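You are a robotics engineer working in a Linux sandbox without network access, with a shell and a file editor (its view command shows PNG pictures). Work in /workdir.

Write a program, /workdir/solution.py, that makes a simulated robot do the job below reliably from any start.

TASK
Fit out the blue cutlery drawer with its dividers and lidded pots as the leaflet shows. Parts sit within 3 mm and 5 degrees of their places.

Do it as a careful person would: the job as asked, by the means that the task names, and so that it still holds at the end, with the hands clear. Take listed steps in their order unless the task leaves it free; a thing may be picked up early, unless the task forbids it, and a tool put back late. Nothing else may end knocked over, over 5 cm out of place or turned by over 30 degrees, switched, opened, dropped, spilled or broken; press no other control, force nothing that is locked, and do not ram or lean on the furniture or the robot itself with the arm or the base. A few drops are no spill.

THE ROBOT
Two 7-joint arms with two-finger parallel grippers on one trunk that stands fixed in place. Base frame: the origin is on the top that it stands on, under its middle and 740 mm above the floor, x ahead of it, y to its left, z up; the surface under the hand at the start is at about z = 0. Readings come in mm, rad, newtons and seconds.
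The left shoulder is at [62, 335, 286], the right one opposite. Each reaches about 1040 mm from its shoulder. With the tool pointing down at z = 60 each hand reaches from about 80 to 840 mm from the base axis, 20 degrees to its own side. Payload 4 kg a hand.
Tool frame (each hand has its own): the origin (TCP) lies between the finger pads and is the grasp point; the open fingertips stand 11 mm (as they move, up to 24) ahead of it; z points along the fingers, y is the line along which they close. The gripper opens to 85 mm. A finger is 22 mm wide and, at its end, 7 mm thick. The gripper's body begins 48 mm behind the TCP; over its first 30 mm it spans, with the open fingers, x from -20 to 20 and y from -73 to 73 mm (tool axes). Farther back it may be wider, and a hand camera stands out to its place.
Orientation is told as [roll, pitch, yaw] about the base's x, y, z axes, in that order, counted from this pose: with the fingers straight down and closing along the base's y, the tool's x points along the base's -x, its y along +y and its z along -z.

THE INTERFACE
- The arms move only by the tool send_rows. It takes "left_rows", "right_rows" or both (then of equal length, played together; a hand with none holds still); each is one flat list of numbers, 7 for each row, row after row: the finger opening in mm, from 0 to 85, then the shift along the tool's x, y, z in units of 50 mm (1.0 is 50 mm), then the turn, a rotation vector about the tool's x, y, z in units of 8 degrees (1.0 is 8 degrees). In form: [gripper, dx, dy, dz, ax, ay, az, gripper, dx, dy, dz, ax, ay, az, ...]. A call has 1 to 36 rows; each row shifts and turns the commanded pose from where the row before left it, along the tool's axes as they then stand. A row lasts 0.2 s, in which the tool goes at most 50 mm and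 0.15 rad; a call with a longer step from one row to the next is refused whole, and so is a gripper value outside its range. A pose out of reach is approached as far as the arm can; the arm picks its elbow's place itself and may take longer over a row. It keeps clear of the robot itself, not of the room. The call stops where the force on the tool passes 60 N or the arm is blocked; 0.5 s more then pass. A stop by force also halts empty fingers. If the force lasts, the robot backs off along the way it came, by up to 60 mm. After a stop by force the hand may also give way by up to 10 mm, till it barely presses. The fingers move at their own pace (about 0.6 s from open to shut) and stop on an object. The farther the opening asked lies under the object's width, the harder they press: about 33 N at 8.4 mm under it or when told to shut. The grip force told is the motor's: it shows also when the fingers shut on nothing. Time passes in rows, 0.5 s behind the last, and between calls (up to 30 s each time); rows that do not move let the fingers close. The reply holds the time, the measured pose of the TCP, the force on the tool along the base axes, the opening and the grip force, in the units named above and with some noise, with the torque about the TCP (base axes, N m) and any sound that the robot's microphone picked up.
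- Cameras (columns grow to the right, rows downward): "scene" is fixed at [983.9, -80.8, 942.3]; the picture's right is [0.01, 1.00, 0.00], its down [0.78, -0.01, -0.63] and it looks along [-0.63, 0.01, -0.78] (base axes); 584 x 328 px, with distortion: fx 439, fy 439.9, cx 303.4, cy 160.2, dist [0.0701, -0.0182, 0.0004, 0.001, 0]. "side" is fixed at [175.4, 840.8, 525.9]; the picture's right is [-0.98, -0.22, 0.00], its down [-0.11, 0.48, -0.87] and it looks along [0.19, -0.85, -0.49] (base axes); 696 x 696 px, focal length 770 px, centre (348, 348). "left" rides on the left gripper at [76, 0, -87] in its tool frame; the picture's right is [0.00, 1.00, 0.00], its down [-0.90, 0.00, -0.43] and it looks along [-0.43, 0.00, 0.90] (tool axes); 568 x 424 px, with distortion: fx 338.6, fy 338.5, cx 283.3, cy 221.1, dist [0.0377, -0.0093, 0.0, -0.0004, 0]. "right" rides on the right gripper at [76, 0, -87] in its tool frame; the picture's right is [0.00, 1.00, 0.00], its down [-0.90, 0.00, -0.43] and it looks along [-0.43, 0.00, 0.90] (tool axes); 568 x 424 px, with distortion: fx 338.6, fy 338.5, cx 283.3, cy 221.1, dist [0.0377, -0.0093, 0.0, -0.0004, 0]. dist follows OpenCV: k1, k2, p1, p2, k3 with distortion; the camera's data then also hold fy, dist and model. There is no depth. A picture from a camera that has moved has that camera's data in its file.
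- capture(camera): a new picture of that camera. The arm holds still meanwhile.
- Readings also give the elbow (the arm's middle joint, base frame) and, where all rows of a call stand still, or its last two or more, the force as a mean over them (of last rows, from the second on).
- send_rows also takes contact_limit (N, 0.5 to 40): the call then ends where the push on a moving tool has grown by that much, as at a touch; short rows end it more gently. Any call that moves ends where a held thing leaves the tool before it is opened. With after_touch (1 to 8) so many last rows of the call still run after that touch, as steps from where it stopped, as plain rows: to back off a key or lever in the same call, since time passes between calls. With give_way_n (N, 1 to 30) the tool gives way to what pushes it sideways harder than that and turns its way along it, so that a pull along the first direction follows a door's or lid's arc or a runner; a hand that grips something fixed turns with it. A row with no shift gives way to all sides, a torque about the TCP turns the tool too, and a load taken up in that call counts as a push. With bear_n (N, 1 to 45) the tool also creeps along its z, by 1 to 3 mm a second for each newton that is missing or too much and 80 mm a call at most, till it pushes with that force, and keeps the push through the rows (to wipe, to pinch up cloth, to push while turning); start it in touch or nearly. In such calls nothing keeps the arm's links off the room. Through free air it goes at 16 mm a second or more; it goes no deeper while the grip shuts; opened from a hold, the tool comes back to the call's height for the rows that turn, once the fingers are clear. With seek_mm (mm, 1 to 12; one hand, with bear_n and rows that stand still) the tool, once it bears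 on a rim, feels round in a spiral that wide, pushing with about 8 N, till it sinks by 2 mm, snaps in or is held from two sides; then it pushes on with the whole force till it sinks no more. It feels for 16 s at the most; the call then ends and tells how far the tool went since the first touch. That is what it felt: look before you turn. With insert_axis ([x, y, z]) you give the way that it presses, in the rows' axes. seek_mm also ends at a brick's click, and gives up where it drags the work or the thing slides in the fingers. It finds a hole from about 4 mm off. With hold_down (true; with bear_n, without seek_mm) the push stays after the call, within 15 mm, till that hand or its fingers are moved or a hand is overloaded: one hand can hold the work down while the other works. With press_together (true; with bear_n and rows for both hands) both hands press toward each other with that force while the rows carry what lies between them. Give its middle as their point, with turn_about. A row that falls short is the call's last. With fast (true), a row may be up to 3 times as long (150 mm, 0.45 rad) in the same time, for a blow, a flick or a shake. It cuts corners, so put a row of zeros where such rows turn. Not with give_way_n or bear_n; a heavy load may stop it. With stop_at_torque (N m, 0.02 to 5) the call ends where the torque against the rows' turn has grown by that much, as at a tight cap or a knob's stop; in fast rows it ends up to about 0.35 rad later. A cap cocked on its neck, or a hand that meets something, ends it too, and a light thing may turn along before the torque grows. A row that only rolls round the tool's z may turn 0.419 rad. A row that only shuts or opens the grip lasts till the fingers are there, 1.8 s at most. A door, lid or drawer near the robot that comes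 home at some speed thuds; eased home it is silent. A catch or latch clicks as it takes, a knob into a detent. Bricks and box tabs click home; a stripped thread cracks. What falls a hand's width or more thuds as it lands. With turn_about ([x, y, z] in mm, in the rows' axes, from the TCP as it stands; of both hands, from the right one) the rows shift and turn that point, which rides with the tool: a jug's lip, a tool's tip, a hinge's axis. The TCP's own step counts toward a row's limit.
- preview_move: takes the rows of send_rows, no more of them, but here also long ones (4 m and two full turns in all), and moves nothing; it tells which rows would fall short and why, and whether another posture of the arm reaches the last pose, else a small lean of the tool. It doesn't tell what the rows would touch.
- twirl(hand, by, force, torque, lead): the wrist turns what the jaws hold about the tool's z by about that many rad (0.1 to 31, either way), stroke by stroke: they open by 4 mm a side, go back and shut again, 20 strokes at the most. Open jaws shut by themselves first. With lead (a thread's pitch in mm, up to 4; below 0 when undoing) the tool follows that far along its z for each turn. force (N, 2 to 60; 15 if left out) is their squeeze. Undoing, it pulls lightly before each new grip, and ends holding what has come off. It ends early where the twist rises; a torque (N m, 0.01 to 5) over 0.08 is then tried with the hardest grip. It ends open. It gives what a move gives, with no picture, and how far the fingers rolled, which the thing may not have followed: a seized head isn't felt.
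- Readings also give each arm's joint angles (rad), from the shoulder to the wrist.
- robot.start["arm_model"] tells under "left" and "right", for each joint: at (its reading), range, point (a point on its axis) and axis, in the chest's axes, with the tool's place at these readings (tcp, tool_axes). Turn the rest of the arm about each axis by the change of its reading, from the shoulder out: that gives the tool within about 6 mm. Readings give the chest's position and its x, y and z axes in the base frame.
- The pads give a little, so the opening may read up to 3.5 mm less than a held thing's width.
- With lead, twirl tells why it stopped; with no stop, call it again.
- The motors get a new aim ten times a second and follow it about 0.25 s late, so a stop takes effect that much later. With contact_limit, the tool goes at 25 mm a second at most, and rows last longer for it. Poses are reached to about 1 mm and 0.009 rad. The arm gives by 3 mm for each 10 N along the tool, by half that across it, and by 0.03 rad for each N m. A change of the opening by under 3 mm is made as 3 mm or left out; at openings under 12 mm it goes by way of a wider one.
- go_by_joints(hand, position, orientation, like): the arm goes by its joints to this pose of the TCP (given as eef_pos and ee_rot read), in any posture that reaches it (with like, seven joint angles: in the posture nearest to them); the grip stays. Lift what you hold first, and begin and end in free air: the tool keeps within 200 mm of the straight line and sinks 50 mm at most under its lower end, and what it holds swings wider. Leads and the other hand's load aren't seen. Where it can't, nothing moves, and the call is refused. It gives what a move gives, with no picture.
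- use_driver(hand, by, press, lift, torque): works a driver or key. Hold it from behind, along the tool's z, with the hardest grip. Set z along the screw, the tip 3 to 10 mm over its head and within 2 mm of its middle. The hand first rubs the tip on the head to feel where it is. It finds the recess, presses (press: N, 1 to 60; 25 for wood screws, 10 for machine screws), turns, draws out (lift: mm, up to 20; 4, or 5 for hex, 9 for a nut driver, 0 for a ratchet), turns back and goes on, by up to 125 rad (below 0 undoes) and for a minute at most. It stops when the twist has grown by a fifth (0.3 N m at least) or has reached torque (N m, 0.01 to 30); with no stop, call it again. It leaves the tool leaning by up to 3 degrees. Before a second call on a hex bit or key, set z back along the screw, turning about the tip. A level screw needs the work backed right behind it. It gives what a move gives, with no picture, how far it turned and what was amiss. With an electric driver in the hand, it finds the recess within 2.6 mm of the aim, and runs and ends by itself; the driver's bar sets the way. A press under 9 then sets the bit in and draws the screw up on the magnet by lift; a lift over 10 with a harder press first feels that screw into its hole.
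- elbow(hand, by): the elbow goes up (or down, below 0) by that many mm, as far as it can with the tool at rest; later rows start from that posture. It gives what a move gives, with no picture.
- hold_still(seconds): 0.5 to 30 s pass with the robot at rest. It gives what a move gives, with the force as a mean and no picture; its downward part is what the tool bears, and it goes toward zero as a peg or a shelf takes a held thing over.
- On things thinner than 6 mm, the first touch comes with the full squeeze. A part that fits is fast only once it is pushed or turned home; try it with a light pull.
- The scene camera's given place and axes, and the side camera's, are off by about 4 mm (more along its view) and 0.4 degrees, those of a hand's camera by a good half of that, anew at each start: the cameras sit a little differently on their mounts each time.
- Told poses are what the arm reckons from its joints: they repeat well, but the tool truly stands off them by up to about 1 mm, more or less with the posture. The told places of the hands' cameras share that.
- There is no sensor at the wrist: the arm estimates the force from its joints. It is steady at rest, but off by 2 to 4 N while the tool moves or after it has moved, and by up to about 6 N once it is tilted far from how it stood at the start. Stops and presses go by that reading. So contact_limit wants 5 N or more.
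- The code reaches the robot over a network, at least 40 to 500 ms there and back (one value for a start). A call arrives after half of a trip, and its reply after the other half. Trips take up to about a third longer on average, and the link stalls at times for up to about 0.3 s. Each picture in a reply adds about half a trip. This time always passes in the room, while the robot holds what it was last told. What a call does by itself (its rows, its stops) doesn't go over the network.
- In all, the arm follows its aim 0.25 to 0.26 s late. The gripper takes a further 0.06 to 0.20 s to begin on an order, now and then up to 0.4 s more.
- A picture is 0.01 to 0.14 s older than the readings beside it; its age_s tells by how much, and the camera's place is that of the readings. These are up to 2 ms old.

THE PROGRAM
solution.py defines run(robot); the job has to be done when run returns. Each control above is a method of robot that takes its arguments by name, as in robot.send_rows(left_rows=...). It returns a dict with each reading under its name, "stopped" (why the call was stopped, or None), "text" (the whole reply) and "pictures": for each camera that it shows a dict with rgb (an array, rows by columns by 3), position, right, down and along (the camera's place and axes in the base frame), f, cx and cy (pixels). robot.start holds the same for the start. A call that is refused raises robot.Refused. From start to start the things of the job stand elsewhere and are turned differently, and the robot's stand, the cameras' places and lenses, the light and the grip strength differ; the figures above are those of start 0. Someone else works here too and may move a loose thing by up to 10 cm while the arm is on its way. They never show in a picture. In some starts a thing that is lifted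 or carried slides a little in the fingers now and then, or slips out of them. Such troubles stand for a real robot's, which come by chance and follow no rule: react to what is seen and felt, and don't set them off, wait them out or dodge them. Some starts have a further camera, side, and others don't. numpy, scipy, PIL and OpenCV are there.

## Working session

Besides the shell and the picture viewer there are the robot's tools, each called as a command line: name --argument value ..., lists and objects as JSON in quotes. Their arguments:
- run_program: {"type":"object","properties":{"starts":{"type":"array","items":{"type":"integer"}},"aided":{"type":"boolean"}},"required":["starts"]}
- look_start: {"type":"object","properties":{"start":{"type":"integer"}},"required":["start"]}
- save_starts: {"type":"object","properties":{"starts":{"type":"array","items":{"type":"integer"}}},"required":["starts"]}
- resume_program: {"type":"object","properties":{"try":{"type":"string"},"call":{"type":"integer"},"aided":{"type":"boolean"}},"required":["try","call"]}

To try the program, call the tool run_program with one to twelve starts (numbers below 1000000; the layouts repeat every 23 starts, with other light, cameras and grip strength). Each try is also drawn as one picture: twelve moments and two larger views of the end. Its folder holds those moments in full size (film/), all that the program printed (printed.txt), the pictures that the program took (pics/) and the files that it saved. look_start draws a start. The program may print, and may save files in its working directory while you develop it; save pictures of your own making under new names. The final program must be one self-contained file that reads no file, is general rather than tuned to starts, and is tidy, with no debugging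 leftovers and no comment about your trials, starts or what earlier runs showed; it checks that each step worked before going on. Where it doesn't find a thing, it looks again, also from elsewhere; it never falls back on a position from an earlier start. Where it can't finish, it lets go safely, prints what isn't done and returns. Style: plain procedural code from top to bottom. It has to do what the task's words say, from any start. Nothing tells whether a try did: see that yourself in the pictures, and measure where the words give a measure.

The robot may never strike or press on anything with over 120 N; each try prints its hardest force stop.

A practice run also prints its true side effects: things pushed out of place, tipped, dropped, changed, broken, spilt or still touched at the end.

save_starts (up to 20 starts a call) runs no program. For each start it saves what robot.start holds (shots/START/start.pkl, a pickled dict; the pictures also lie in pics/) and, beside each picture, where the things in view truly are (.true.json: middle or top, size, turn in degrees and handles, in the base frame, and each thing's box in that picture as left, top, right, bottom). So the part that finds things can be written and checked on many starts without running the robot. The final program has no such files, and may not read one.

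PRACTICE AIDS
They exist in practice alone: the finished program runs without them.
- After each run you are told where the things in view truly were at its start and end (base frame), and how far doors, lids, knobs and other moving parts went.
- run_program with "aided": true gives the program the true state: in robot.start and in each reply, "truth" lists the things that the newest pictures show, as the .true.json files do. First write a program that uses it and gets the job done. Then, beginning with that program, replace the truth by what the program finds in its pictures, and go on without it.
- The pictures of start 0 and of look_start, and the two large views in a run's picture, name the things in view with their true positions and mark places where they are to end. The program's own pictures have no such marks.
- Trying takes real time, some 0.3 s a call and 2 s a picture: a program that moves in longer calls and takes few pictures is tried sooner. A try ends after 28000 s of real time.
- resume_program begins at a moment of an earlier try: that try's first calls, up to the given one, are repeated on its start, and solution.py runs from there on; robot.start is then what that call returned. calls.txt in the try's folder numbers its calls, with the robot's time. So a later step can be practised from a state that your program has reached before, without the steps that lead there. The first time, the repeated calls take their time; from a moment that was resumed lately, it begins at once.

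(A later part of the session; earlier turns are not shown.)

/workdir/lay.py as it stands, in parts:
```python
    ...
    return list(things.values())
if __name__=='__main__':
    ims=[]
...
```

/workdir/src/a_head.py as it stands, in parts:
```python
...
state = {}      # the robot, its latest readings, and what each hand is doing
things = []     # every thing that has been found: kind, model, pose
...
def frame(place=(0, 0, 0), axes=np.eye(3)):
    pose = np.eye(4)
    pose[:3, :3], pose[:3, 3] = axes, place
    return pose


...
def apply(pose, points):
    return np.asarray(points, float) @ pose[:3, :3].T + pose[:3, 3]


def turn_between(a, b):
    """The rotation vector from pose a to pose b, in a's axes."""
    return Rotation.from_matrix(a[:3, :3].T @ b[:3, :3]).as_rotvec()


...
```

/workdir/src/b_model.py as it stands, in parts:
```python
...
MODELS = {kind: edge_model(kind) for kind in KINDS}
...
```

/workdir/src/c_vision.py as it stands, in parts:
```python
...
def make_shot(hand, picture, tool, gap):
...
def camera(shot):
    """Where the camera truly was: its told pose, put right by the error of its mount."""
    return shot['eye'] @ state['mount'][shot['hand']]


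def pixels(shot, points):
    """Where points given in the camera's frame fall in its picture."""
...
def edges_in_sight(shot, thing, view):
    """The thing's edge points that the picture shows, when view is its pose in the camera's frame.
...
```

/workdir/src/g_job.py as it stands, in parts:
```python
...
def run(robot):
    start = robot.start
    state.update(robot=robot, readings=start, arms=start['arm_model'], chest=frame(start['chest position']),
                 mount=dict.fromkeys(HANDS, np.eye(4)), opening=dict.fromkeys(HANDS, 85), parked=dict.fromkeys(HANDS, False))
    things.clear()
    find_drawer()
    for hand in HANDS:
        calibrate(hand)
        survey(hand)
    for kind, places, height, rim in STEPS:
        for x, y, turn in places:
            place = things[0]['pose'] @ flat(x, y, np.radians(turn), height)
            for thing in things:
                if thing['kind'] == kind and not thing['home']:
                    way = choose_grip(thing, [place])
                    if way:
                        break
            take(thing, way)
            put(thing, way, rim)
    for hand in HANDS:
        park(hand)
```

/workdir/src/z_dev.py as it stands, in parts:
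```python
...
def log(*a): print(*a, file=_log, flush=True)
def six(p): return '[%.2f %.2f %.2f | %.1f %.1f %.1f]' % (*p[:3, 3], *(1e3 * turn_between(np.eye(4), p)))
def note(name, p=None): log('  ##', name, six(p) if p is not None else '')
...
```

run_program --starts '[1,4]'

```text
start 1: the program ran to its end; ended at 732 s after 467 calls; force stops 0; side effects: none; picture: runs/011_start1/film.png
truly, at the start (base frame, mm): cross divider middle [360.0, 395.0, 23.0], turned 0.0 degrees; long divider middle [360.0, 350.0, 23.0], turned 180.0 degrees; long divider middle [360.0, 305.0, 23.0], turned 180.0 degrees; long divider middle [360.0, 260.0, 23.0], turned 180.0 degrees; short divider middle [270.0, -350.0, 23.0], turned -90.0 degrees; beech pot middle [495.0, -323.0, 32.0], turned -126.0 degrees; walnut lid middle [320.0, -469.0, 13.0], turned 56.0 degrees; short divider middle [320.0, -350.0, 23.0], turned -90.0 degrees; beech pot middle [483.0, -423.0, 32.0], turned 120.0 degrees; walnut lid middle [512.0, -590.0, 13.0], turned 28.0 degrees; leaflet middle [677.0, -5.0, 133.0], turned -86.0 degrees; cutlery drawer middle [366.0, -50.0, 40.0], turned 90.0 degrees
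truly, at the end (base frame, mm): cross divider middle [270.0, -50.0, 32.0], turned -90.0 degrees; long divider middle [340.0, -50.0, 46.0], turned 180.0 degrees; long divider middle [343.0, -119.0, 64.0], turned -180.0 degrees; long divider middle [340.0, 19.0, 32.0], turned 180.0 degrees; short divider middle [385.0, 53.0, 32.0], turned -90.0 degrees; beech pot middle [236.0, -152.0, 41.0], turned 0.0 degrees; walnut lid middle [235.0, -83.0, 80.0], turned -179.0 degrees; short divider middle [386.0, -16.0, 58.0], turned 90.0 degrees; beech pot middle [236.0, -84.0, 41.0], turned -179.0 degrees; walnut lid middle [235.0, -152.0, 80.0], turned 90.0 degrees

start 4: the program ran to its end; ended at 150 s after 74 calls; force stops 0; side effects: none; picture: runs/011_start4/film.png
truly, at the start (base frame, mm): cross divider middle [360.0, 395.0, 23.0], turned 0.0 degrees; long divider middle [360.0, 350.0, 23.0], turned 180.0 degrees; long divider middle [360.0, 305.0, 23.0], turned 180.0 degrees; long divider middle [360.0, 260.0, 23.0], turned 180.0 degrees; short divider middle [270.0, -350.0, 23.0], turned -90.0 degrees; beech pot middle [172.0, -418.0, 32.0], turned -111.0 degrees; walnut lid middle [568.0, -429.0, 13.0], turned 56.0 degrees; short divider middle [320.0, -350.0, 23.0], turned -90.0 degrees; beech pot middle [195.0, -514.0, 32.0], turned 89.0 degrees; walnut lid middle [309.0, -499.0, 13.0], turned -97.0 degrees; cutlery drawer middle [366.0, -50.0, 40.0], turned 90.0 degrees; leaflet middle [683.0, -72.0, 133.0], turned -90.0 degrees
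truly, at the end (base frame, mm): cross divider middle [310.0, -41.0, 39.0], turned -89.0 degrees; long divider middle [360.0, 350.0, 23.0], turned 180.0 degrees; long divider middle [360.0, 305.0, 23.0], turned 180.0 degrees; long divider middle [360.0, 260.0, 23.0], turned 180.0 degrees; short divider middle [270.0, -350.0, 23.0], turned -90.0 degrees; beech pot middle [172.0, -418.0, 32.0], turned -111.0 degrees; walnut lid middle [568.0, -429.0, 13.0], turned 56.0 degrees; short divider middle [320.0, -350.0, 23.0], turned -90.0 degrees; beech pot middle [195.0, -514.0, 32.0], turned 89.0 degrees; walnut lid middle [309.0, -499.0, 13.0], turned -97.0 degrees; cutlery drawer middle [366.0, -50.0, 40.0], turned 90.0 degrees; leaflet middle [683.0, -72.0, 133.0], turned -90.0 degrees
CRASH Trouble('the hand was stopped on its way') 74
```

```bash
cd /workdir; tail -25 runs/011_start4/log.txt | cut -c1-330; echo; awk '/==== take/{c++} c>=1 && c<=2' runs/011_start1/log.txt | cut -c1-260
```

```text
71 look left
  ## held 0.93 [-1.66 0.58 -1.54 | -6.2 9.8 4.8]
72 144.4 l send 5  [360.8, 395.8, 80.6] [0.004, 0.0, 3.135] F [-2.8, 1.2, 0.0] [-0.21, -0.33, -0.26] 9.2 27.6  
73 146.4 l send 6  [360.5, 395.6, 219.8] [0.004, 0.0, 3.135] F [-2.1, 0.9, -1.1] [-0.21, -0.15, -0.22] 9.2 27.3  
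74 150.3 l go_b 0  [283.4, -40.4, 220.0] [-0.012, 0.009, 1.607] F [-1.5, 0.1, -0.7] [-0.09, -0.13, -0.12] 0.0 21.2 STOP stopped (left hand): the held thing left the tool; the commanded pose is now the measured one 
!!!! TROUBLE the hand was stopped on its way
Traceback (most recent call last):
  File "solution.py", line 879, in run
    try: _run(robot)
         ~~~~^^^^^^^
  File "solution.py", line 824, in run
    put(thing, way, rim)
    ~~~^^^^^^^^^^^^^^^^^
  File "solution.py", line 774, in put
    shot = look_from(hand, over(160))
  File "solution.py", line 605, in look_from
    travel(hand, pose)
    ~~~~~~^^^^^^^^^^^^
  File "solution.py", line 594, in travel
    swing(hand, at_height(goal, max(goal[2, 3], TRAVEL_HEIGHT)))
    ~~~~~^^^^^^^^^^^^^^^^^^^^^^^^^^^^^^^^^^^^^^^^^^^^^^^^^^^^^^^
  File "solution.py", line 577, in swing
    raise Trouble('the hand was stopped on its way')
<run_path>.Trouble: the hand was stopped on its way


==== take cross divider [360.03 395.1   -0.72] -0.0 left 0 lean 0 call 53
54 135.4 l send 1  [310.0, 549.8, 329.6] [-0.004, -0.002, -2.44] F [-0.9, 2.2, -1.2] [-0.17, -0.1, -0.01] 29.6 0.0  
55 137.0 r go_b 0  [310.4, -550.6, 329.2] [-0.004, -0.004, 2.444] F [0.6, -1.4, 0.8] [0.25, 0.15, 0.15] 85.1 0.0  
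56 139.2 l go_b 0  [360.1, 394.2, 219.5] [0.0, -0.003, 3.138] F [-0.5, 0.0, 0.9] [0.12, 0.0, 0.04] 29.6 0.1  
57 140.9 l send 4  [360.2, 396.5, 131.4] [0.009, 0.0, 3.14] F [-0.8, 1.6, 1.0] [-0.22, 0.06, 0.04] 29.6 0.0  
58 141.9 l send 1  [360.1, 396.3, 131.9] [0.007, 0.001, 3.14] F [-0.7, 1.6, 0.9] [-0.22, 0.08, 0.04] 29.6 0.0  
59 look left
  ## confirm 0.98 [-0.20 0.78 -0.01 | -0.1 -1.8 -0.5]
60 143.7 l send 2  [360.1, 396.0, 84.4] [0.001, 0.004, -3.133] F [-1.5, 0.3, 0.2] [0.04, -0.1, 0.04] 29.6 0.0  
61 144.8 l send 1  [360.2, 395.5, 85.9] [0.001, 0.006, 3.142] F [-1.3, 0.8, -0.3] [-0.02, -0.02, 0.0] 29.6 0.1  
62 145.8 l send 1  [359.2, 396.3, 85.8] [0.009, -0.002, 3.133] F [-1.2, -0.1, -1.0] [0.18, -0.03, 0.03] 29.6 0.1  
63 146.8 l send 1  [360.2, 395.8, 86.0] [-0.004, -0.002, 3.142] F [-1.7, 0.5, -0.7] [0.14, -0.07, 0.06] 30.0 0.0  
64 150.8 l send 16 {'contact_limit': 10} [359.8, 395.5, 40.2] [0.008, -0.004, 3.142] F [-0.6, 0.4, 1.2] [0.17, 0.04, 0.05] 29.6 0.0  
65 look left
  ## confirm 0.90 [-0.37 0.41 -0.31 | 0.5 1.0 1.2]
66 152.4 l send 1  [358.9, 396.3, 40.5] [0.002, 0.004, -3.141] F [0.9, 0.5, 1.1] [0.21, 0.3, -0.07] 30.0 0.2  
67 153.5 l send 1  [360.0, 397.2, 40.4] [0.002, 0.004, 3.141] F [1.1, 0.2, 0.4] [0.25, 0.28, -0.02] 30.0 0.0  
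68 154.5 l send 1  [359.0, 396.3, 40.4] [0.002, 0.004, 3.141] F [1.5, 0.7, 0.8] [0.24, 0.36, -0.03] 29.6 0.0  
69 155.6 l send 1  [359.7, 396.0, 39.8] [0.009, -0.002, -3.133] F [1.5, -0.7, 1.8] [0.42, 0.33, 0.06] 29.6 0.0  
70 157.0 l send 1  [359.5, 395.5, 40.1] [0.004, -0.009, -3.135] F [-1.4, -2.0, 2.0] [0.03, 0.03, 0.11] 9.1 21.2  
71 look left
  ## held 0.97 [-1.02 1.48 0.57 | -6.7 16.0 -6.3]
72 159.4 l send 5  [360.0, 396.3, 80.0] [0.002, -0.007, -3.133] F [-1.6, 1.6, -1.1] [-0.03, -0.15, -0.14] 9.1 21.9  
73 161.6 l send 6  [358.9, 396.5, 219.9] [0.004, -0.009, -3.135] F [-0.1, 1.3, -1.1] [0.02, 0.01, 0.0] 9.1 22.1  
74 165.7 l go_b 0  [268.4, -49.6, 219.5] [-0.003, 0.023, 1.578] F [-0.5, 1.5, -0.6] [0.06, 0.17, 0.13] 9.1 21.5  
75 166.8 l send 1  [269.1, -48.6, 209.0] [-0.009, 0.016, 1.579] F [-2.1, 0.7, 0.8] [0.0, -0.1, 0.1] 9.1 21.9  
76 167.8 l send 1  [269.1, -48.9, 209.1] [-0.009, 0.016, 1.579] F [-2.0, 0.7, 0.8] [0.0, -0.09, 0.1] 9.1 21.6  
77 look left
  ## held 0.95 [-2.24 0.08 0.47 | -5.0 13.8 -3.9]
  ## drawer 0.86 [-0.94 0.28 -0.20 | -0.9 0.6 1.2]
78 170.0 l send 4  [269.0, -50.7, 118.2] [-0.01, 0.016, 1.578] F [-1.2, 0.9, -0.2] [0.04, -0.07, 0.21] 9.1 21.6  
79 171.1 l send 1  [269.7, -50.0, 102.7] [-0.003, 0.023, 1.571] F [-1.2, 0.8, -0.9] [-0.01, -0.09, 0.14] 9.1 21.3  
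80 172.1 l send 1  [269.0, -50.8, 103.5] [-0.01, 0.016, 1.58] F [-1.8, 1.2, -0.4] [-0.11, -0.19, 0.12] 8.7 21.5  
81 173.1 l send 1  [269.7, -50.0, 102.1] [0.003, 0.016, 1.571] F [-1.6, 1.0, -0.1] [-0.06, -0.07, 0.18] 8.7 21.7  
82 174.1 l send 1  [269.5, -50.7, 103.2] [-0.011, 0.016, 1.58] F [-1.3, 0.9, -1.2] [-0.05, -0.02, 0.12] 8.7 22.2  
83 look left
  ## held 0.95 [-1.93 -0.04 0.37 | -6.7 2.2 -3.6]
  ## drawer 0.92 [-0.15 0.72 -0.49 | 0.5 0.3 -0.7]
84 175.7 l send 1  [268.9, -49.8, 100.9] [-0.003, 0.009, 1.58] F [-1.6, 0.5, 0.1] [0.02, -0.05, 0.13] 8.7 22.2  
85 176.8 l send 1  [268.8, -50.0, 100.9] [-0.009, 0.003, 1.571] F [-1.8, 0.6, -0.2] [-0.02, -0.04, 0.07] 8.7 22.0  
86 178.0 l send 1  [269.9, -49.0, 100.0] [-0.005, 0.009, 1.571] F [-1.7, 1.2, -1.1] [-0.13, -0.05, 0.1] 8.7 21.8  
87 179.0 l send 1  [268.7, -50.0, 101.2] [-0.01, 0.004, 1.58] F [-1.6, 0.8, -1.2] [-0.06, -0.01, 0.07] 8.7 21.6  
  ## aim [0.30 -0.38 52.93 | 3.4 1.8 4.7]
88 181.3 l send 8 {'contact_limit': 5} [269.6, -50.0, 92.7] [-0.004, 0.007, 1.578] F [-1.5, 0.5, 0.7] [0.01, -0.08, 0.17] 9.1 21.6  
  ## entry [0.40 0.28 44.43 | -2.6 -1.2 2.7]
89 look left
  ## held 0.94 [-1.72 0.04 0.28 | -5.5 10.3 -5.1]
  ## seen [0.60 0.36 44.34 | -1.4 6.9 1.2]
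90 187.9 l send 24 {'contact_limit': 8} [269.8, -49.9, 49.2] [-0.004, 0.016, 1.576] F [-1.9, 1.2, 1.7] [0.0, -0.13, 0.1] 8.7 21.6 STOP stopped in row 24 (left hand): the force on the tool changed by as much as was asked; the commanded pose now lies on the row'
  ## down [0.72 0.57 0.83 | -1.4 -2.1 -0.8]
91 look left
  ## held 0.91 [-0.79 -0.06 0.36 | -12.9 -6.6 -4.4]
  ## seen [1.65 0.48 0.92 | -8.7 -19.0 -0.1]
92 189.9 l send 1  [269.8, -50.0, 49.2] [-0.004, 0.016, 1.576] F [-1.6, 1.2, 2.1] [0.01, -0.12, 0.14] 29.6 0.1  
93 191.8 l send 5  [270.3, -50.4, 159.6] [-0.005, 0.018, 1.576] F [0.0, 1.7, -0.3] [-0.1, 0.13, -0.09] 29.6 0.0  
94 look left
  ## confirm 0.98 [1.01 0.39 0.15 | -2.9 1.2 1.6]
  ## final 0.98 [1.01 0.39 0.15 | -2.9 1.2 1.6]
==== take long divider [359.94 305.15  -0.2 ] -0.0 left 0 lean 0 call 94
95 193.4 l send 1  [270.2, -50.4, 158.9] [-0.004, 0.016, 1.576] F [0.0, 2.0, -0.2] [-0.1, 0.1, -0.08] 29.6 0.0  
96 194.8 l send 3  [269.7, -49.8, 220.4] [-0.004, 0.016, 1.576] F [-0.8, 1.1, -0.6] [-0.03, -0.12, 0.05] 29.6 0.1  
97 198.2 l go_b 0  [359.7, 305.6, 220.1] [0.005, 0.0, -3.14] F [-1.2, 0.9, 0.1] [-0.14, -0.08, 0.13] 29.6 0.1  
98 199.9 l send 4  [360.3, 305.3, 132.8] [-0.003, 0.0, -3.142] F [-1.3, 0.3, 1.9] [0.12, 0.03, 0.22] 29.6 0.0  
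99 201.0 l send 1  [360.0, 305.2, 132.8] [-0.003, 0.0, -3.142] F [-1.6, 0.7, 1.9] [0.07, 0.0, 0.22] 29.6 0.0  
100 look left
  ## confirm 0.91 [-0.04 0.89 0.05 | -0.0 -0.6 0.1]
101 202.7 l send 2  [360.1, 305.7, 88.2] [0.002, 0.002, -3.142] F [0.2, -0.6, 0.0] [0.28, 0.0, -0.01] 29.6 0.0  
102 203.7 l send 1  [360.1, 305.8, 88.4] [0.002, 0.003, 3.141] F [0.2, -0.4, 0.0] [0.24, 0.02, -0.02] 29.6 0.1  
103 204.8 l send 1  [359.5, 306.7, 88.2] [0.002, 0.003, -3.141] F [0.6, 0.2, 0.2] [0.17, 0.09, -0.01] 29.6 0.1  
104 205.8 l send 1  [360.0, 305.9, 87.8] [0.002, -0.009, 3.142] F [-1.8, 0.2, 0.6] [0.08, -0.13, 0.0] 29.6 0.1  
105 209.6 l send 15 {'contact_limit': 10} [360.4, 306.2, 42.5] [0.001, 0.004, 3.133] F [-2.9, 1.0, 0.8] [-0.12, -0.29, 0.04] 29.6 0.0  
106 look left
  ## confirm 0.93 [-0.49 0.49 -0.44 | -0.3 0.5 1.6]
107 211.2 l send 1  [359.1, 306.0, 42.6] [0.002, 0.004, -3.142] F [-2.3, 0.5, 0.9] [0.02, -0.27, 0.02] 29.6 0.0  
108 212.2 l send 1  [359.0, 307.2, 42.6] [-0.005, -0.002, -3.133] F [-1.2, 1.1, 1.4] [-0.09, -0.13, -0.01] 29.6 0.1  
109 213.3 l send 1  [359.9, 306.7, 42.9] [0.007, -0.002, -3.142] F [-2.2, 1.7, 1.3] [-0.22, -0.2, 0.07] 29.6 0.1  
110 214.3 l send 1  [359.8, 306.8, 42.7] [0.002, 0.004, -3.14] F [-1.8, 0.5, 1.0] [0.0, -0.15, 0.05] 29.6 0.1  
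111 215.7 l send 1  [359.6, 305.6, 43.1] [0.004, 0.005, -3.142] F [-0.7, -1.7, 0.7] [-0.19, -0.09, 0.05] 8.7 21.6  
112 look left
  ## held 0.85 [-1.18 1.47 -0.61 | -5.7 14.0 1.8]
113 218.1 l send 5  [358.8, 306.7, 82.9] [0.002, 0.004, -3.142] F [-1.4, 0.4, -0.8] [-0.06, -0.08, -0.07] 8.7 22.0  
114 220.2 l send 6  [359.2, 307.2, 220.1] [0.002, 0.004, -3.14] F [-0.9, 1.5, -0.3] [-0.15, -0.21, 0.16] 8.7 22.1  
115 223.9 l go_b 0  [339.8, -118.5, 219.8] [-0.002, 0.012, -3.142] F [-1.3, 1.5, 1.0] [-0.23, -0.03, 0.17] 8.7 22.0  
116 225.0 l send 1  [340.4, -118.3, 211.8] [-0.002, 0.012, -3.14] F [-1.9, 1.2, -0.1] [-0.03, -0.4, 0.31] 8.7 21.9  
117 226.1 l send 1  [340.4, -118.2, 211.3] [-0.002, 0.012, -3.14] F [-2.0, 1.2, -0.3] [-0.03, -0.4, 0.31] 8.7 21.7  
118 look left
  ## held 0.76 [-4.12 1.05 -1.11 | -7.1 57.8 -6.9]
  ## drawer 0.91 [-0.25 -1.01 1.16 | 1.2 -1.0 0.1]
119 228.2 l send 4  [340.5, -119.7, 122.4] [0.0, 0.063, -3.138] F [-1.2, 1.6, 2.2] [-0.07, 0.03, 0.04] 8.7 21.4  
120 229.2 l send 1  [341.4, -119.5, 108.3] [-0.005, 0.056, -3.136] F [-0.2, -0.4, 1.0] [0.11, -0.02, 0.18] 8.7 21.8  
121 230.4 l send 1  [340.9, -119.5, 107.9] [-0.007, 0.056, -3.129] F [-0.2, 0.0, 1.0] [0.04, -0.04, 0.17] 8.7 22.0  
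122 231.4 l send 1  [340.6, -118.4, 106.7] [-0.007, 0.07, -3.138] F [-1.0, 1.2, 0.9] [-0.12, -0.17, 0.08] 8.7 21.9  
123 232.4 l send 1  [340.7, -119.9, 107.3] [-0.007, 0.056, -3.13] F [-1.6, 1.7, -0.1] [-0.23, -0.31, 0.01] 8.7 21.9  
124 look left
  ## held 0.67 [-4.57 1.25 -1.52 | -7.9 67.1 -7.9]
  ## drawer 0.75 [0.09 -0.01 -0.13 | -0.1 0.0 -0.3]
125 234.0 l send 1  [340.5, -119.8, 105.9] [0.0, 0.063, -3.138] F [-1.9, 0.6, 0.1] [0.0, -0.31, 0.08] 8.7 21.5  
126 235.0 l send 1  [341.4, -119.3, 106.1] [-0.007, 0.068, -3.129] F [-1.9, 0.0, -0.4] [0.05, -0.35, 0.11] 8.7 21.1  
127 236.0 l send 1  [341.3, -119.3, 105.9] [-0.007, 0.068, -3.129] F [-1.9, -0.1, -0.4] [0.06, -0.35, 0.11] 8.7 22.0  
128 237.1 l send 1  [339.8, -119.3, 105.6] [-0.007, 0.068, -3.138] F [-0.8, 0.1, 0.0] [0.05, -0.15, 0.11] 8.7 21.6  
  ## aim [-0.99 0.21 52.05 | 1.8 0.0 -4.8]
129 239.3 l send 7 {'contact_limit': 5} [340.9, -119.4, 98.2] [-0.007, 0.068, -3.138] F [-1.7, -1.1, 2.3] [0.22, -0.23, 0.16] 8.7 21.9  
  ## entry [0.10 0.13 44.65 | 1.8 0.0 -4.8]
130 look left
  ## held 0.67 [-4.64 1.37 -1.72 | -5.6 67.1 -6.8]
  ## seen [0.04 0.25 44.44 | 4.1 -0.0 -3.6]
131 243.0 l send 24 {'contact_limit': 8} [341.7, -119.8, 83.8] [0.0, 0.075, -3.128] F [-0.8, -0.2, 0.8] [0.17, -0.11, 0.09] 8.7 22.4 STOP stopped in row 11 (left hand): the force on the tool changed by as much as was asked; the commanded pose now lies on the r
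  ## down [1.14 -0.44 30.02 | -2.8 -7.1 5.9]
132 look left
  ## held 0.75 [-4.77 1.50 -1.21 | -2.7 32.9 -8.9]
  ## seen [0.98 -0.31 30.52 | 0.4 -41.2 3.8]
133 244.9 l send 1  [341.8, -119.8, 83.7] [0.0, 0.075, -3.128] F [-0.3, -0.5, 0.3] [0.17, 0.06, 0.07] 30.4 0.1  
134 246.8 l send 5  [341.4, -119.4, 194.2] [-0.002, 0.07, -3.129] F [-1.0, 0.2, -0.2] [0.09, -0.13, -0.03] 30.4 0.0  
135 look left
  ## confirm 0.85 [-1.14 -0.00 7.24 | 0.7 51.2 7.8]
  ## final 0.85 [-1.14 -0.00 7.24 | 0.7 51.2 7.8]
```

View /workdir/runs/011_start4/film.png

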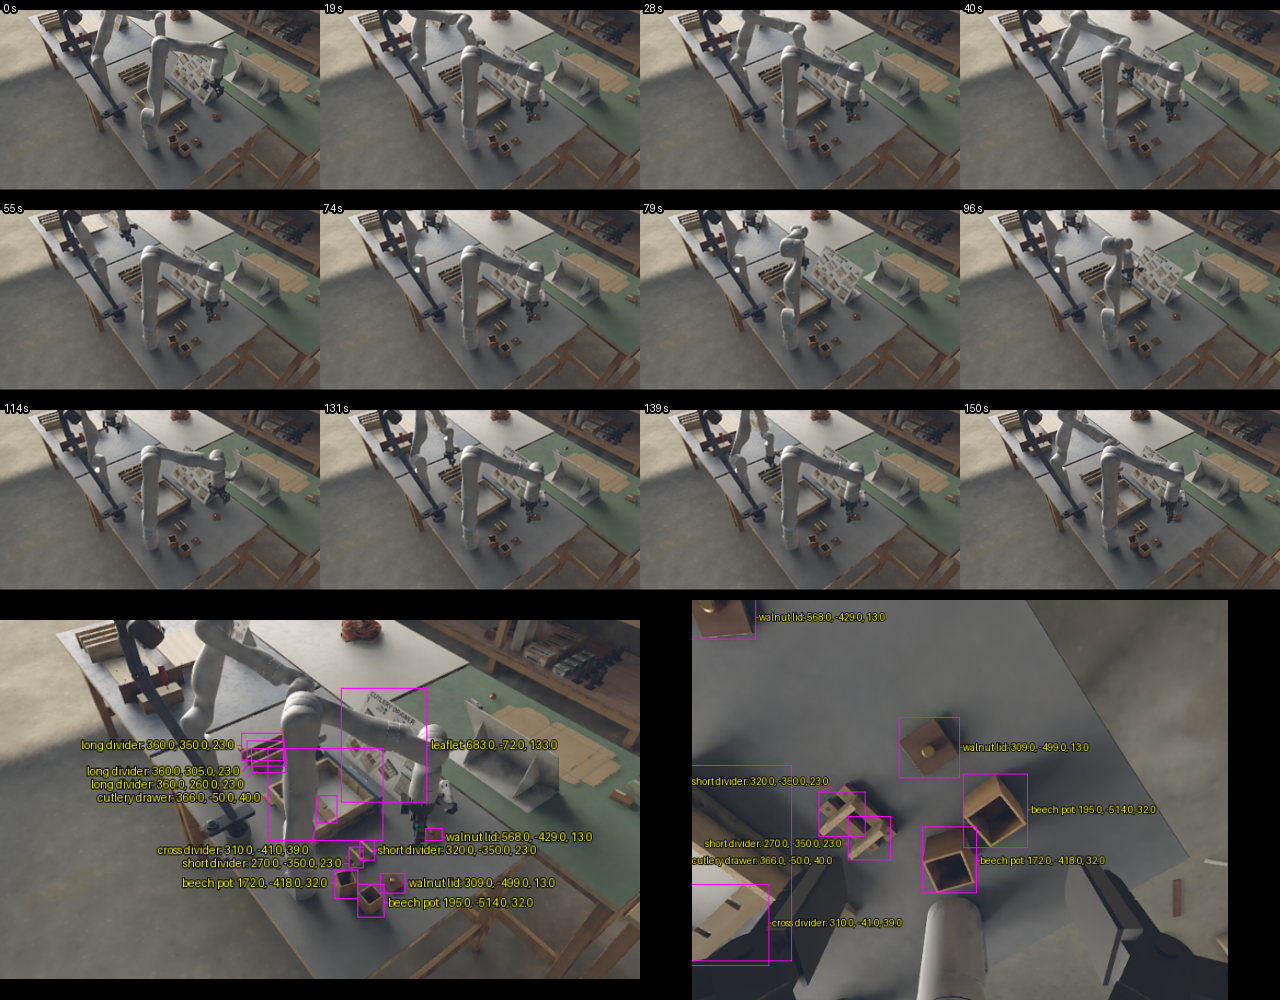

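```bash
cd /workdir; awk '/==== take/{c++} c>=3' runs/011_start1/log.txt | grep -E '====|##|STOP' | sed 's/STOP stopped in/STOP/; s/(left hand).*//; s/(right hand).*//' | cut -c1-200; grep -B22 -m1 "74 150.3" runs/011_start4/log.txt | cut -c1-160| tail -12
```

```text
==== take long divider [360.12 350.23  -0.52] 0.1 left 0 lean 0 call 135
  ## confirm 0.97 [-0.43 0.91 0.02 | -0.0 -1.7 -1.8]
  ## confirm 0.92 [-0.35 0.33 -0.47 | 1.5 0.6 1.1]
  ## held 0.89 [-1.16 1.79 -0.25 | -3.6 22.0 -0.5]
  ## held 0.89 [0.57 1.69 1.13 | 1.1 -3.1 -2.2]
  ## drawer 0.87 [-0.08 0.18 -0.02 | 0.0 0.4 1.0]
  ## held 0.93 [-2.34 0.19 -0.02 | -17.7 40.8 0.0]
  ## drawer -1.00 [0.03 -0.14 0.56 | -0.1 -0.5 0.2]
  ## aim [-0.10 -0.52 51.82 | -6.1 4.8 6.8]
  ## entry [0.10 -0.26 45.83 | 3.9 4.8 -1.0]
  ## held 0.69 [-3.76 1.36 -0.96 | -7.5 47.4 -8.0]
  ## seen [-1.28 0.93 44.86 | 14.2 11.5 -8.8]
172 297.7 l send 24 {'contact_limit': 8} [340.3, -51.0, 95.2] [-0.016, 0.037, -3.14] F [-0.8, 1.0, 0.3] [0.03, -0.05, -0.01] 8.7 21.9 STOP row 5 
  ## down [-0.99 0.00 41.95 | 11.2 11.5 -7.7]
  ## held 0.76 [-2.79 0.75 0.56 | -16.5 5.9 -3.2]
  ## seen [-0.08 -0.64 43.50 | 2.1 -30.1 -3.5]
  ## confirm 0.86 [-0.96 0.19 11.80 | -0.5 50.5 -2.5]
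  ## final 0.86 [-0.96 0.19 11.80 | -0.5 50.5 -2.5]
==== take long divider [360.29 260.43   0.18] -0.0 left 0 lean 0 call 176
  ## confirm 0.92 [-0.59 0.28 0.05 | 0.0 -0.5 0.0]
  ## confirm 0.90 [-0.07 0.57 -0.73 | 2.3 0.8 1.5]
  ## held 0.92 [-1.12 1.45 -1.10 | -4.3 11.4 1.0]
  ## held 0.98 [-1.42 1.32 -2.81 | -8.7 12.6 -0.2]
  ## drawer 0.84 [0.21 0.19 -0.48 | -0.2 -0.1 -0.9]
  ## held 0.96 [-1.27 1.76 -3.12 | -6.8 2.4 0.2]
  ## drawer 0.90 [-0.21 0.31 -0.21 | -0.0 0.2 0.3]
  ## aim [0.01 -0.65 52.36 | -5.9 6.4 7.5]
  ## entry [-0.01 0.11 44.17 | 1.1 0.4 -0.7]
  ## held 0.97 [-0.51 1.26 -3.42 | -7.9 -5.5 -1.1]
  ## seen [0.75 -0.39 43.87 | -0.0 -7.5 -2.0]
  ## down [0.61 -0.15 -2.13 | -2.0 -7.5 -2.8]
  ## held 0.93 [-1.19 1.43 -2.53 | -0.7 6.9 0.4]
  ## seen [-0.08 0.02 -1.24 | 5.2 4.9 -1.2]
  ## confirm 0.94 [0.80 -0.04 4.27 | 0.3 9.6 -1.9]
  ## final 0.94 [0.80 -0.04 4.27 | 0.3 9.6 -1.9]
==== take short divider [ 320.46 -349.45   -0.35] 90.2 right 180 lean 0 call 217
  ## confirm 0.81 [0.70 -0.22 -0.01 | 0.0 0.0 -3.2]
  ## confirm 0.81 [-0.44 -0.25 -0.48 | -0.8 0.1 0.6]
  ## held 0.83 [0.04 -0.74 0.13 | 5.2 21.5 0.6]
  ## held 0.90 [0.67 0.16 0.57 | 1.5 -13.6 -3.9]
  ## drawer 0.66 [1.28 -0.79 -0.60 | 1.4 -0.5 -0.9]
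  ## held 0.91 [0.12 0.25 1.53 | 0.9 -15.9 -4.4]
  ## drawer -1.00 [-0.01 -0.17 0.01 | 0.2 0.0 -0.4]
  ## aim [-0.08 0.72 52.38 | 8.4 3.3 -4.8]
253 417.1 r send 8 {'contact_limit': 5} [385.3, -14.8, 96.3] [0.001, 0.012, -1.573] F [0.7, 0.5, 2.0] [0.26, 0.03, 0.06] 8.7 22.1 STOP row 7 
  ## entry [-0.54 0.18 46.87 | 0.4 -2.7 -6.6]
  ## held 0.93 [-0.60 0.15 0.49 | 1.4 10.7 -3.8]
  ## seen [-1.28 0.08 45.85 | 0.9 23.9 -6.0]
  ## swept [-0.36 0.64 46.65 | -2.2 25.9 1.0]
258 426.4 r send 25 {'contact_limit': 8} [386.1, -14.7, 90.5] [-0.002, 0.007, -1.562] F [1.4, 2.3, 2.0] [-0.08, -0.22, 0.09] 9.1 21.4 STOP row 7 
  ## down [-1.17 0.73 40.04 | -2.2 18.9 5.0]
  ## held 0.96 [-1.06 0.01 -0.12 | -2.2 20.8 -0.2]
  ## seen [-1.63 0.59 39.43 | -5.9 29.0 8.6]
  ## confirm 0.56 [-0.00 -0.42 -0.50 | 1.9 -0.4 -0.7]
  ## final 0.56 [-0.00 -0.42 -0.50 | 1.9 -0.4 -0.7]
==== take short divider [ 270.7  -349.31   -0.32] 90.2 left 180 lean 15 call 262
  ## confirm 1.00 [0.96 1.10 -0.02 | -0.0 0.4 -4.6]
  ## confirm 1.00 [0.48 -0.33 -0.83 | 0.0 0.8 0.5]
  ## held -1.00 [0.15 0.08 -0.71 | 2.0 3.6 0.7]
  ## held 0.99 [0.48 -0.25 -0.55 | 2.1 -7.7 1.6]
  ## drawer 0.79 [-0.62 0.22 0.49 | -1.4 0.1 -0.5]
  ## held -1.00 [0.34 -0.07 -0.86 | 2.1 3.6 -2.9]
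  ## drawer -1.00 [-0.29 0.63 -0.12 | -0.5 0.5 0.3]
  ## aim [-0.05 0.11 51.98 | 0.1 -3.3 1.2]
  ## entry [0.14 -0.42 45.71 | 5.8 3.7 1.6]
  ## held -1.00 [0.21 -0.28 -0.62 | 1.9 9.2 -5.0]
  ## seen [0.01 -0.63 45.95 | 5.7 9.3 -0.4]
  ## down [-0.22 -1.15 -0.67 | -0.1 4.3 -0.9]
  ## held -1.00 [-2.14 -0.22 -0.30 | 2.0 18.2 -3.3]
  ## seen [-2.56 -1.09 -0.36 | -0.0 13.3 0.8]
  ## confirm 0.98 [-0.14 -0.82 5.31 | 3.7 -0.4 2.6]
  ## final 0.98 [-0.14 -0.82 5.31 | 3.7 -0.4 2.6]
==== take pot [ 496.14 -322.49   -0.61] 54.2 right 270 lean 0 call 304
  ## confirm 0.88 [0.36 0.19 -0.24 | -0.5 4.5 0.7]
  ## confirm 0.72 [-0.39 0.68 -0.83 | -3.2 1.0 -4.4]
  ## held 0.67 [1.19 -0.44 0.79 | 4.2 -1.5 -5.9]
  ## held 0.81 [0.23 -1.50 0.71 | 4.6 -4.7 -5.3]
  ## drawer 0.87 [0.59 -0.40 -0.02 | -0.2 -0.4 0.4]
  ## held 0.78 [-0.21 -1.19 0.34 | 8.5 -1.8 -7.0]
  ## drawer 0.76 [0.10 -0.27 -0.60 | 0.4 -0.1 -0.6]
  ## aim [0.25 0.46 52.01 | 2.6 -3.2 2.1]
  ## entry [-0.55 -0.33 45.12 | 1.6 3.8 -2.9]
  ## held 0.76 [-0.20 -0.73 0.53 | 9.7 -3.7 -7.8]
  ## seen [-0.54 0.13 45.30 | 2.7 1.9 -3.7]
  ## down [-0.57 0.02 -0.20 | 1.7 1.9 3.3]
  ## held 0.75 [-0.18 -1.73 0.75 | 4.6 -2.9 -6.2]
  ## seen [-0.54 -0.98 0.03 | -3.4 2.7 4.9]
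  ## confirm 0.85 [-0.61 -1.53 -0.65 | -7.4 4.9 1.6]
  ## final 0.85 [-0.61 -1.53 -0.65 | -7.4 4.9 1.6]
==== take pot [ 483.77 -422.06   -0.3 ] 30.3 right 0 lean 0 call 345
  ## confirm 0.85 [-0.41 0.04 -0.36 | -1.9 0.6 2.9]
  ## confirm 0.85 [-0.94 0.16 -1.20 | 2.3 1.3 -1.1]
  ## held 0.85 [0.77 0.52 -0.85 | -5.1 -0.3 -0.2]
  ## held 0.76 [0.54 -0.21 -0.65 | -1.7 -0.4 2.6]
  ## drawer 0.84 [-0.12 0.05 0.10 | -0.3 -0.1 0.2]
  ## held 0.73 [0.39 -0.18 -0.91 | -0.2 1.4 8.0]
  ## drawer 0.86 [-0.14 0.01 -0.08 | 0.1 0.3 0.5]
  ## aim [-0.35 -0.57 52.80 | -9.1 -3.7 -6.6]
  ## entry [0.18 0.56 45.60 | -2.0 3.2 2.4]
  ## held 0.73 [0.45 -0.65 -0.86 | -1.4 3.7 -0.1]
  ## seen [0.23 0.09 45.66 | -3.3 5.6 -5.6]
  ## down [0.35 0.28 -0.35 | 2.7 4.6 -5.6]
  ## held 0.64 [1.93 -0.67 -0.19 | -3.7 -15.4 2.5]
  ## seen [1.83 0.24 0.32 | 0.4 -14.5 -3.2]
  ## confirm 0.62 [0.20 0.95 0.34 | 11.5 -2.8 0.1]
  ## final 0.62 [0.20 0.95 0.34 | 11.5 -2.8 0.1]
==== take lid [ 513.12 -589.47   -0.06] 28.2 right 315 lean 0 call 385
  ## confirm 0.70 [-0.04 -0.65 -0.02 | 0.2 0.1 -5.6]
  ## confirm 0.90 [-1.21 1.30 -1.24 | -1.2 -0.7 8.4]
  ## held 0.91 [0.70 0.18 -0.01 | -4.9 7.6 -27.1]
  ## held 0.90 [0.70 -0.23 0.16 | -3.2 -9.1 -34.9]
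  ## drawer 0.78 [0.17 0.28 -0.08 | 0.1 0.0 -0.2]
  ## held 0.81 [0.52 -0.60 0.14 | 4.6 -9.1 -34.1]
  ## drawer 0.87 [0.04 -0.33 0.33 | -0.3 0.4 0.7]
  ## aim [-0.91 0.62 7.83 | -1.3 -3.4 0.2]
  ## entry [0.51 -0.58 1.13 | -1.3 -3.4 0.2]
  ## held 0.82 [0.29 -0.31 -0.46 | 8.4 2.8 -32.7]
  ## seen [0.27 -0.30 0.53 | 2.4 8.5 1.6]
  ## down [0.93 0.05 -1.97 | 1.1 4.3 1.6]
  ## held -1.00 [-0.02 0.08 -0.26 | 3.6 -6.4 -29.8]
  ## seen [0.61 0.43 -1.77 | -3.5 -5.0 4.5]
  ## confirm 0.87 [1.45 0.74 -2.92 | 6.3 0.1 4.2]
  ## final 0.87 [1.45 0.74 -2.92 | 6.3 0.1 4.2]
==== take lid [ 321.34 -468.7    -0.33] 56.0 right 255 lean 0 call 425
  ## confirm 0.57 [-1.14 0.06 -0.02 | -0.1 0.1 1.1]
  ## confirm 0.60 [0.67 1.70 -1.48 | -1.8 0.2 2.8]
  ## held 0.39 [0.15 -0.19 -0.33 | -7.0 1.4 16.3]
  ## held 0.90 [-0.65 -1.08 0.64 | -17.2 6.1 23.6]
  ## drawer 0.80 [-0.04 0.16 0.01 | -0.2 -0.2 -0.2]
  ## held 0.78 [-0.29 -0.60 0.17 | -15.6 0.4 20.7]
  ## drawer 0.64 [0.03 -0.33 -0.25 | 0.3 -0.2 0.5]
  ## aim [0.55 -0.20 8.27 | -2.9 -3.1 -4.9]
  ## entry [-0.38 1.38 1.16 | 5.5 0.8 4.2]
  ## held 0.78 [-0.53 -0.78 0.61 | -11.2 -6.1 22.6]
  ## seen [-0.63 1.20 1.60 | 9.8 -5.7 6.0]
  ## down [-0.11 -0.16 -0.29 | -0.2 -0.8 -7.9]
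  ## held 0.70 [-0.16 -1.11 0.70 | -14.1 -9.1 32.5]
  ## seen [0.25 -0.49 -0.21 | -3.0 -3.8 2.0]
  ## confirm 0.82 [-0.28 -0.87 1.73 | -3.0 3.5 4.8]
  ## final 0.82 [-0.28 -0.87 1.73 | -3.0 3.5 4.8]
65 look left
  ## confirm 0.85 [-0.06 0.03 -0.60 | 0.2 0.3 -0.8]
66 138.9 l send 1  [359.2, 395.7, 39.9] [-0.002, 0.002, 3.133] F [-1.2, 0.2, 0.7] [-0.07, -0.17, -0.19] 30.0 0.1  
67 139.7 l send 1  [361.4, 395.8, 41.6] [-0.002, 0.003, -3.142] F [-2.4, 0.1, -1.1] [-0.09, -0.2, -0.11] 30.0 0.1  
68 140.6 l send 1  [360.4, 394.8, 39.8] [-0.002, 0.001, 3.141] F [-1.6, 0.4, -0.7] [-0.11, -0.16, -0.14] 30.0 0.0  
69 141.4 l send 1  [360.6, 394.9, 39.9] [-0.002, 0.001, 3.141] F [-1.6, 0.4, -0.7] [-0.1, -0.16, -0.14] 30.0 0.1  
70 142.5 l send 1  [361.2, 395.5, 39.8] [0.004, 0.0, 3.135] F [-1.1, 1.1, 0.3] [-0.2, -0.06, -0.05] 9.2 27.8  
71 look left
  ## held 0.93 [-1.66 0.58 -1.54 | -6.2 9.8 4.8]
72 144.4 l send 5  [360.8, 395.8, 80.6] [0.004, 0.0, 3.135] F [-2.8, 1.2, 0.0] [-0.21, -0.33, -0.26] 9.2 27.6  
73 146.4 l send 6  [360.5, 395.6, 219.8] [0.004, 0.0, 3.135] F [-2.1, 0.9, -1.1] [-0.21, -0.15, -0.22] 9.2 27.3  
74 150.3 l go_b 0  [283.4, -40.4, 220.0] [-0.012, 0.009, 1.607] F [-1.5, 0.1, -0.7] [-0.09, -0.13, -0.12] 0.0 21.2 STOP stopped (left hand): the held thing left
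```

```bash
cd /workdir; cat > sh.py <<'E'
import sys,pickle,time,glob
exec(''.join(open(f).read() for f in sorted(glob.glob('/workdir/src/[a-y]_*.py'))))
_s=pickle.load(open('/workdir/shots/5/start.pkl','rb'));state.update(arms=_s['arm_model'],chest=frame(_s['chest position']))
np.set_printoptions(precision=2,suppress=True,linewidth=200,legacy='1.25')
def six(p): return '[%.2f %.2f %.2f | %.1f %.1f %.1f]' % (*p[:3, 3], *(1e3 * turn_between(np.eye(4), p)))
def load(run,n):
    d=pickle.load(open(f'/workdir/runs/{run}/s{n:03d}.pkl','rb'));v=d['shot']
    things[:]=d['things'];state['mount']=d['mount'];state['way']=d['way']
    return make_shot(v['hand'],v,v['tool'],d['gap'])
def draw(s,ts=(),k=1.,label=''):
    im=cv2.resize(s['rgb'][:,:,::-1].copy(),None,fx=k,fy=k,interpolation=cv2.INTER_CUBIC)
    for t in ts:
        view=inv(camera(s))@t['pose'];n,_,o,b=edges_in_sight(s,t,view)
        for q,oo in zip(pixels(s,apply(view,MODELS[t['kind']]['points'][n])),o): cv2.circle(im,tuple(np.rint((q+.5)*k*8-4).astype(int)),8,(0,255,0) if oo else (255,0,255),-1,cv2.LINE_AA,3)
    cv2.putText(im,str(label),(5,20),0,.6,(0,255,255),2);return im
def sheet(ims,cols=3,name='a'):
    ims=list(ims)+[ims[0]*0]*(-len(ims)%cols)
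    cv2.imwrite(f'/workdir/pics/{name}.png',np.vstack([np.hstack(ims[i:i+cols]) for i in range(0,len(ims),cols)]))
if __name__=='__main__':
    run=sys.argv[1];ov='-o' in sys.argv
    sheet([draw(load(run,int(n)),things if ov else (),1,n) for n in sys.argv[2:] if n[0]!='-'])
E
python sh.py 011_start1 112 118 124 130 132 135
```

```text
(no output)
```

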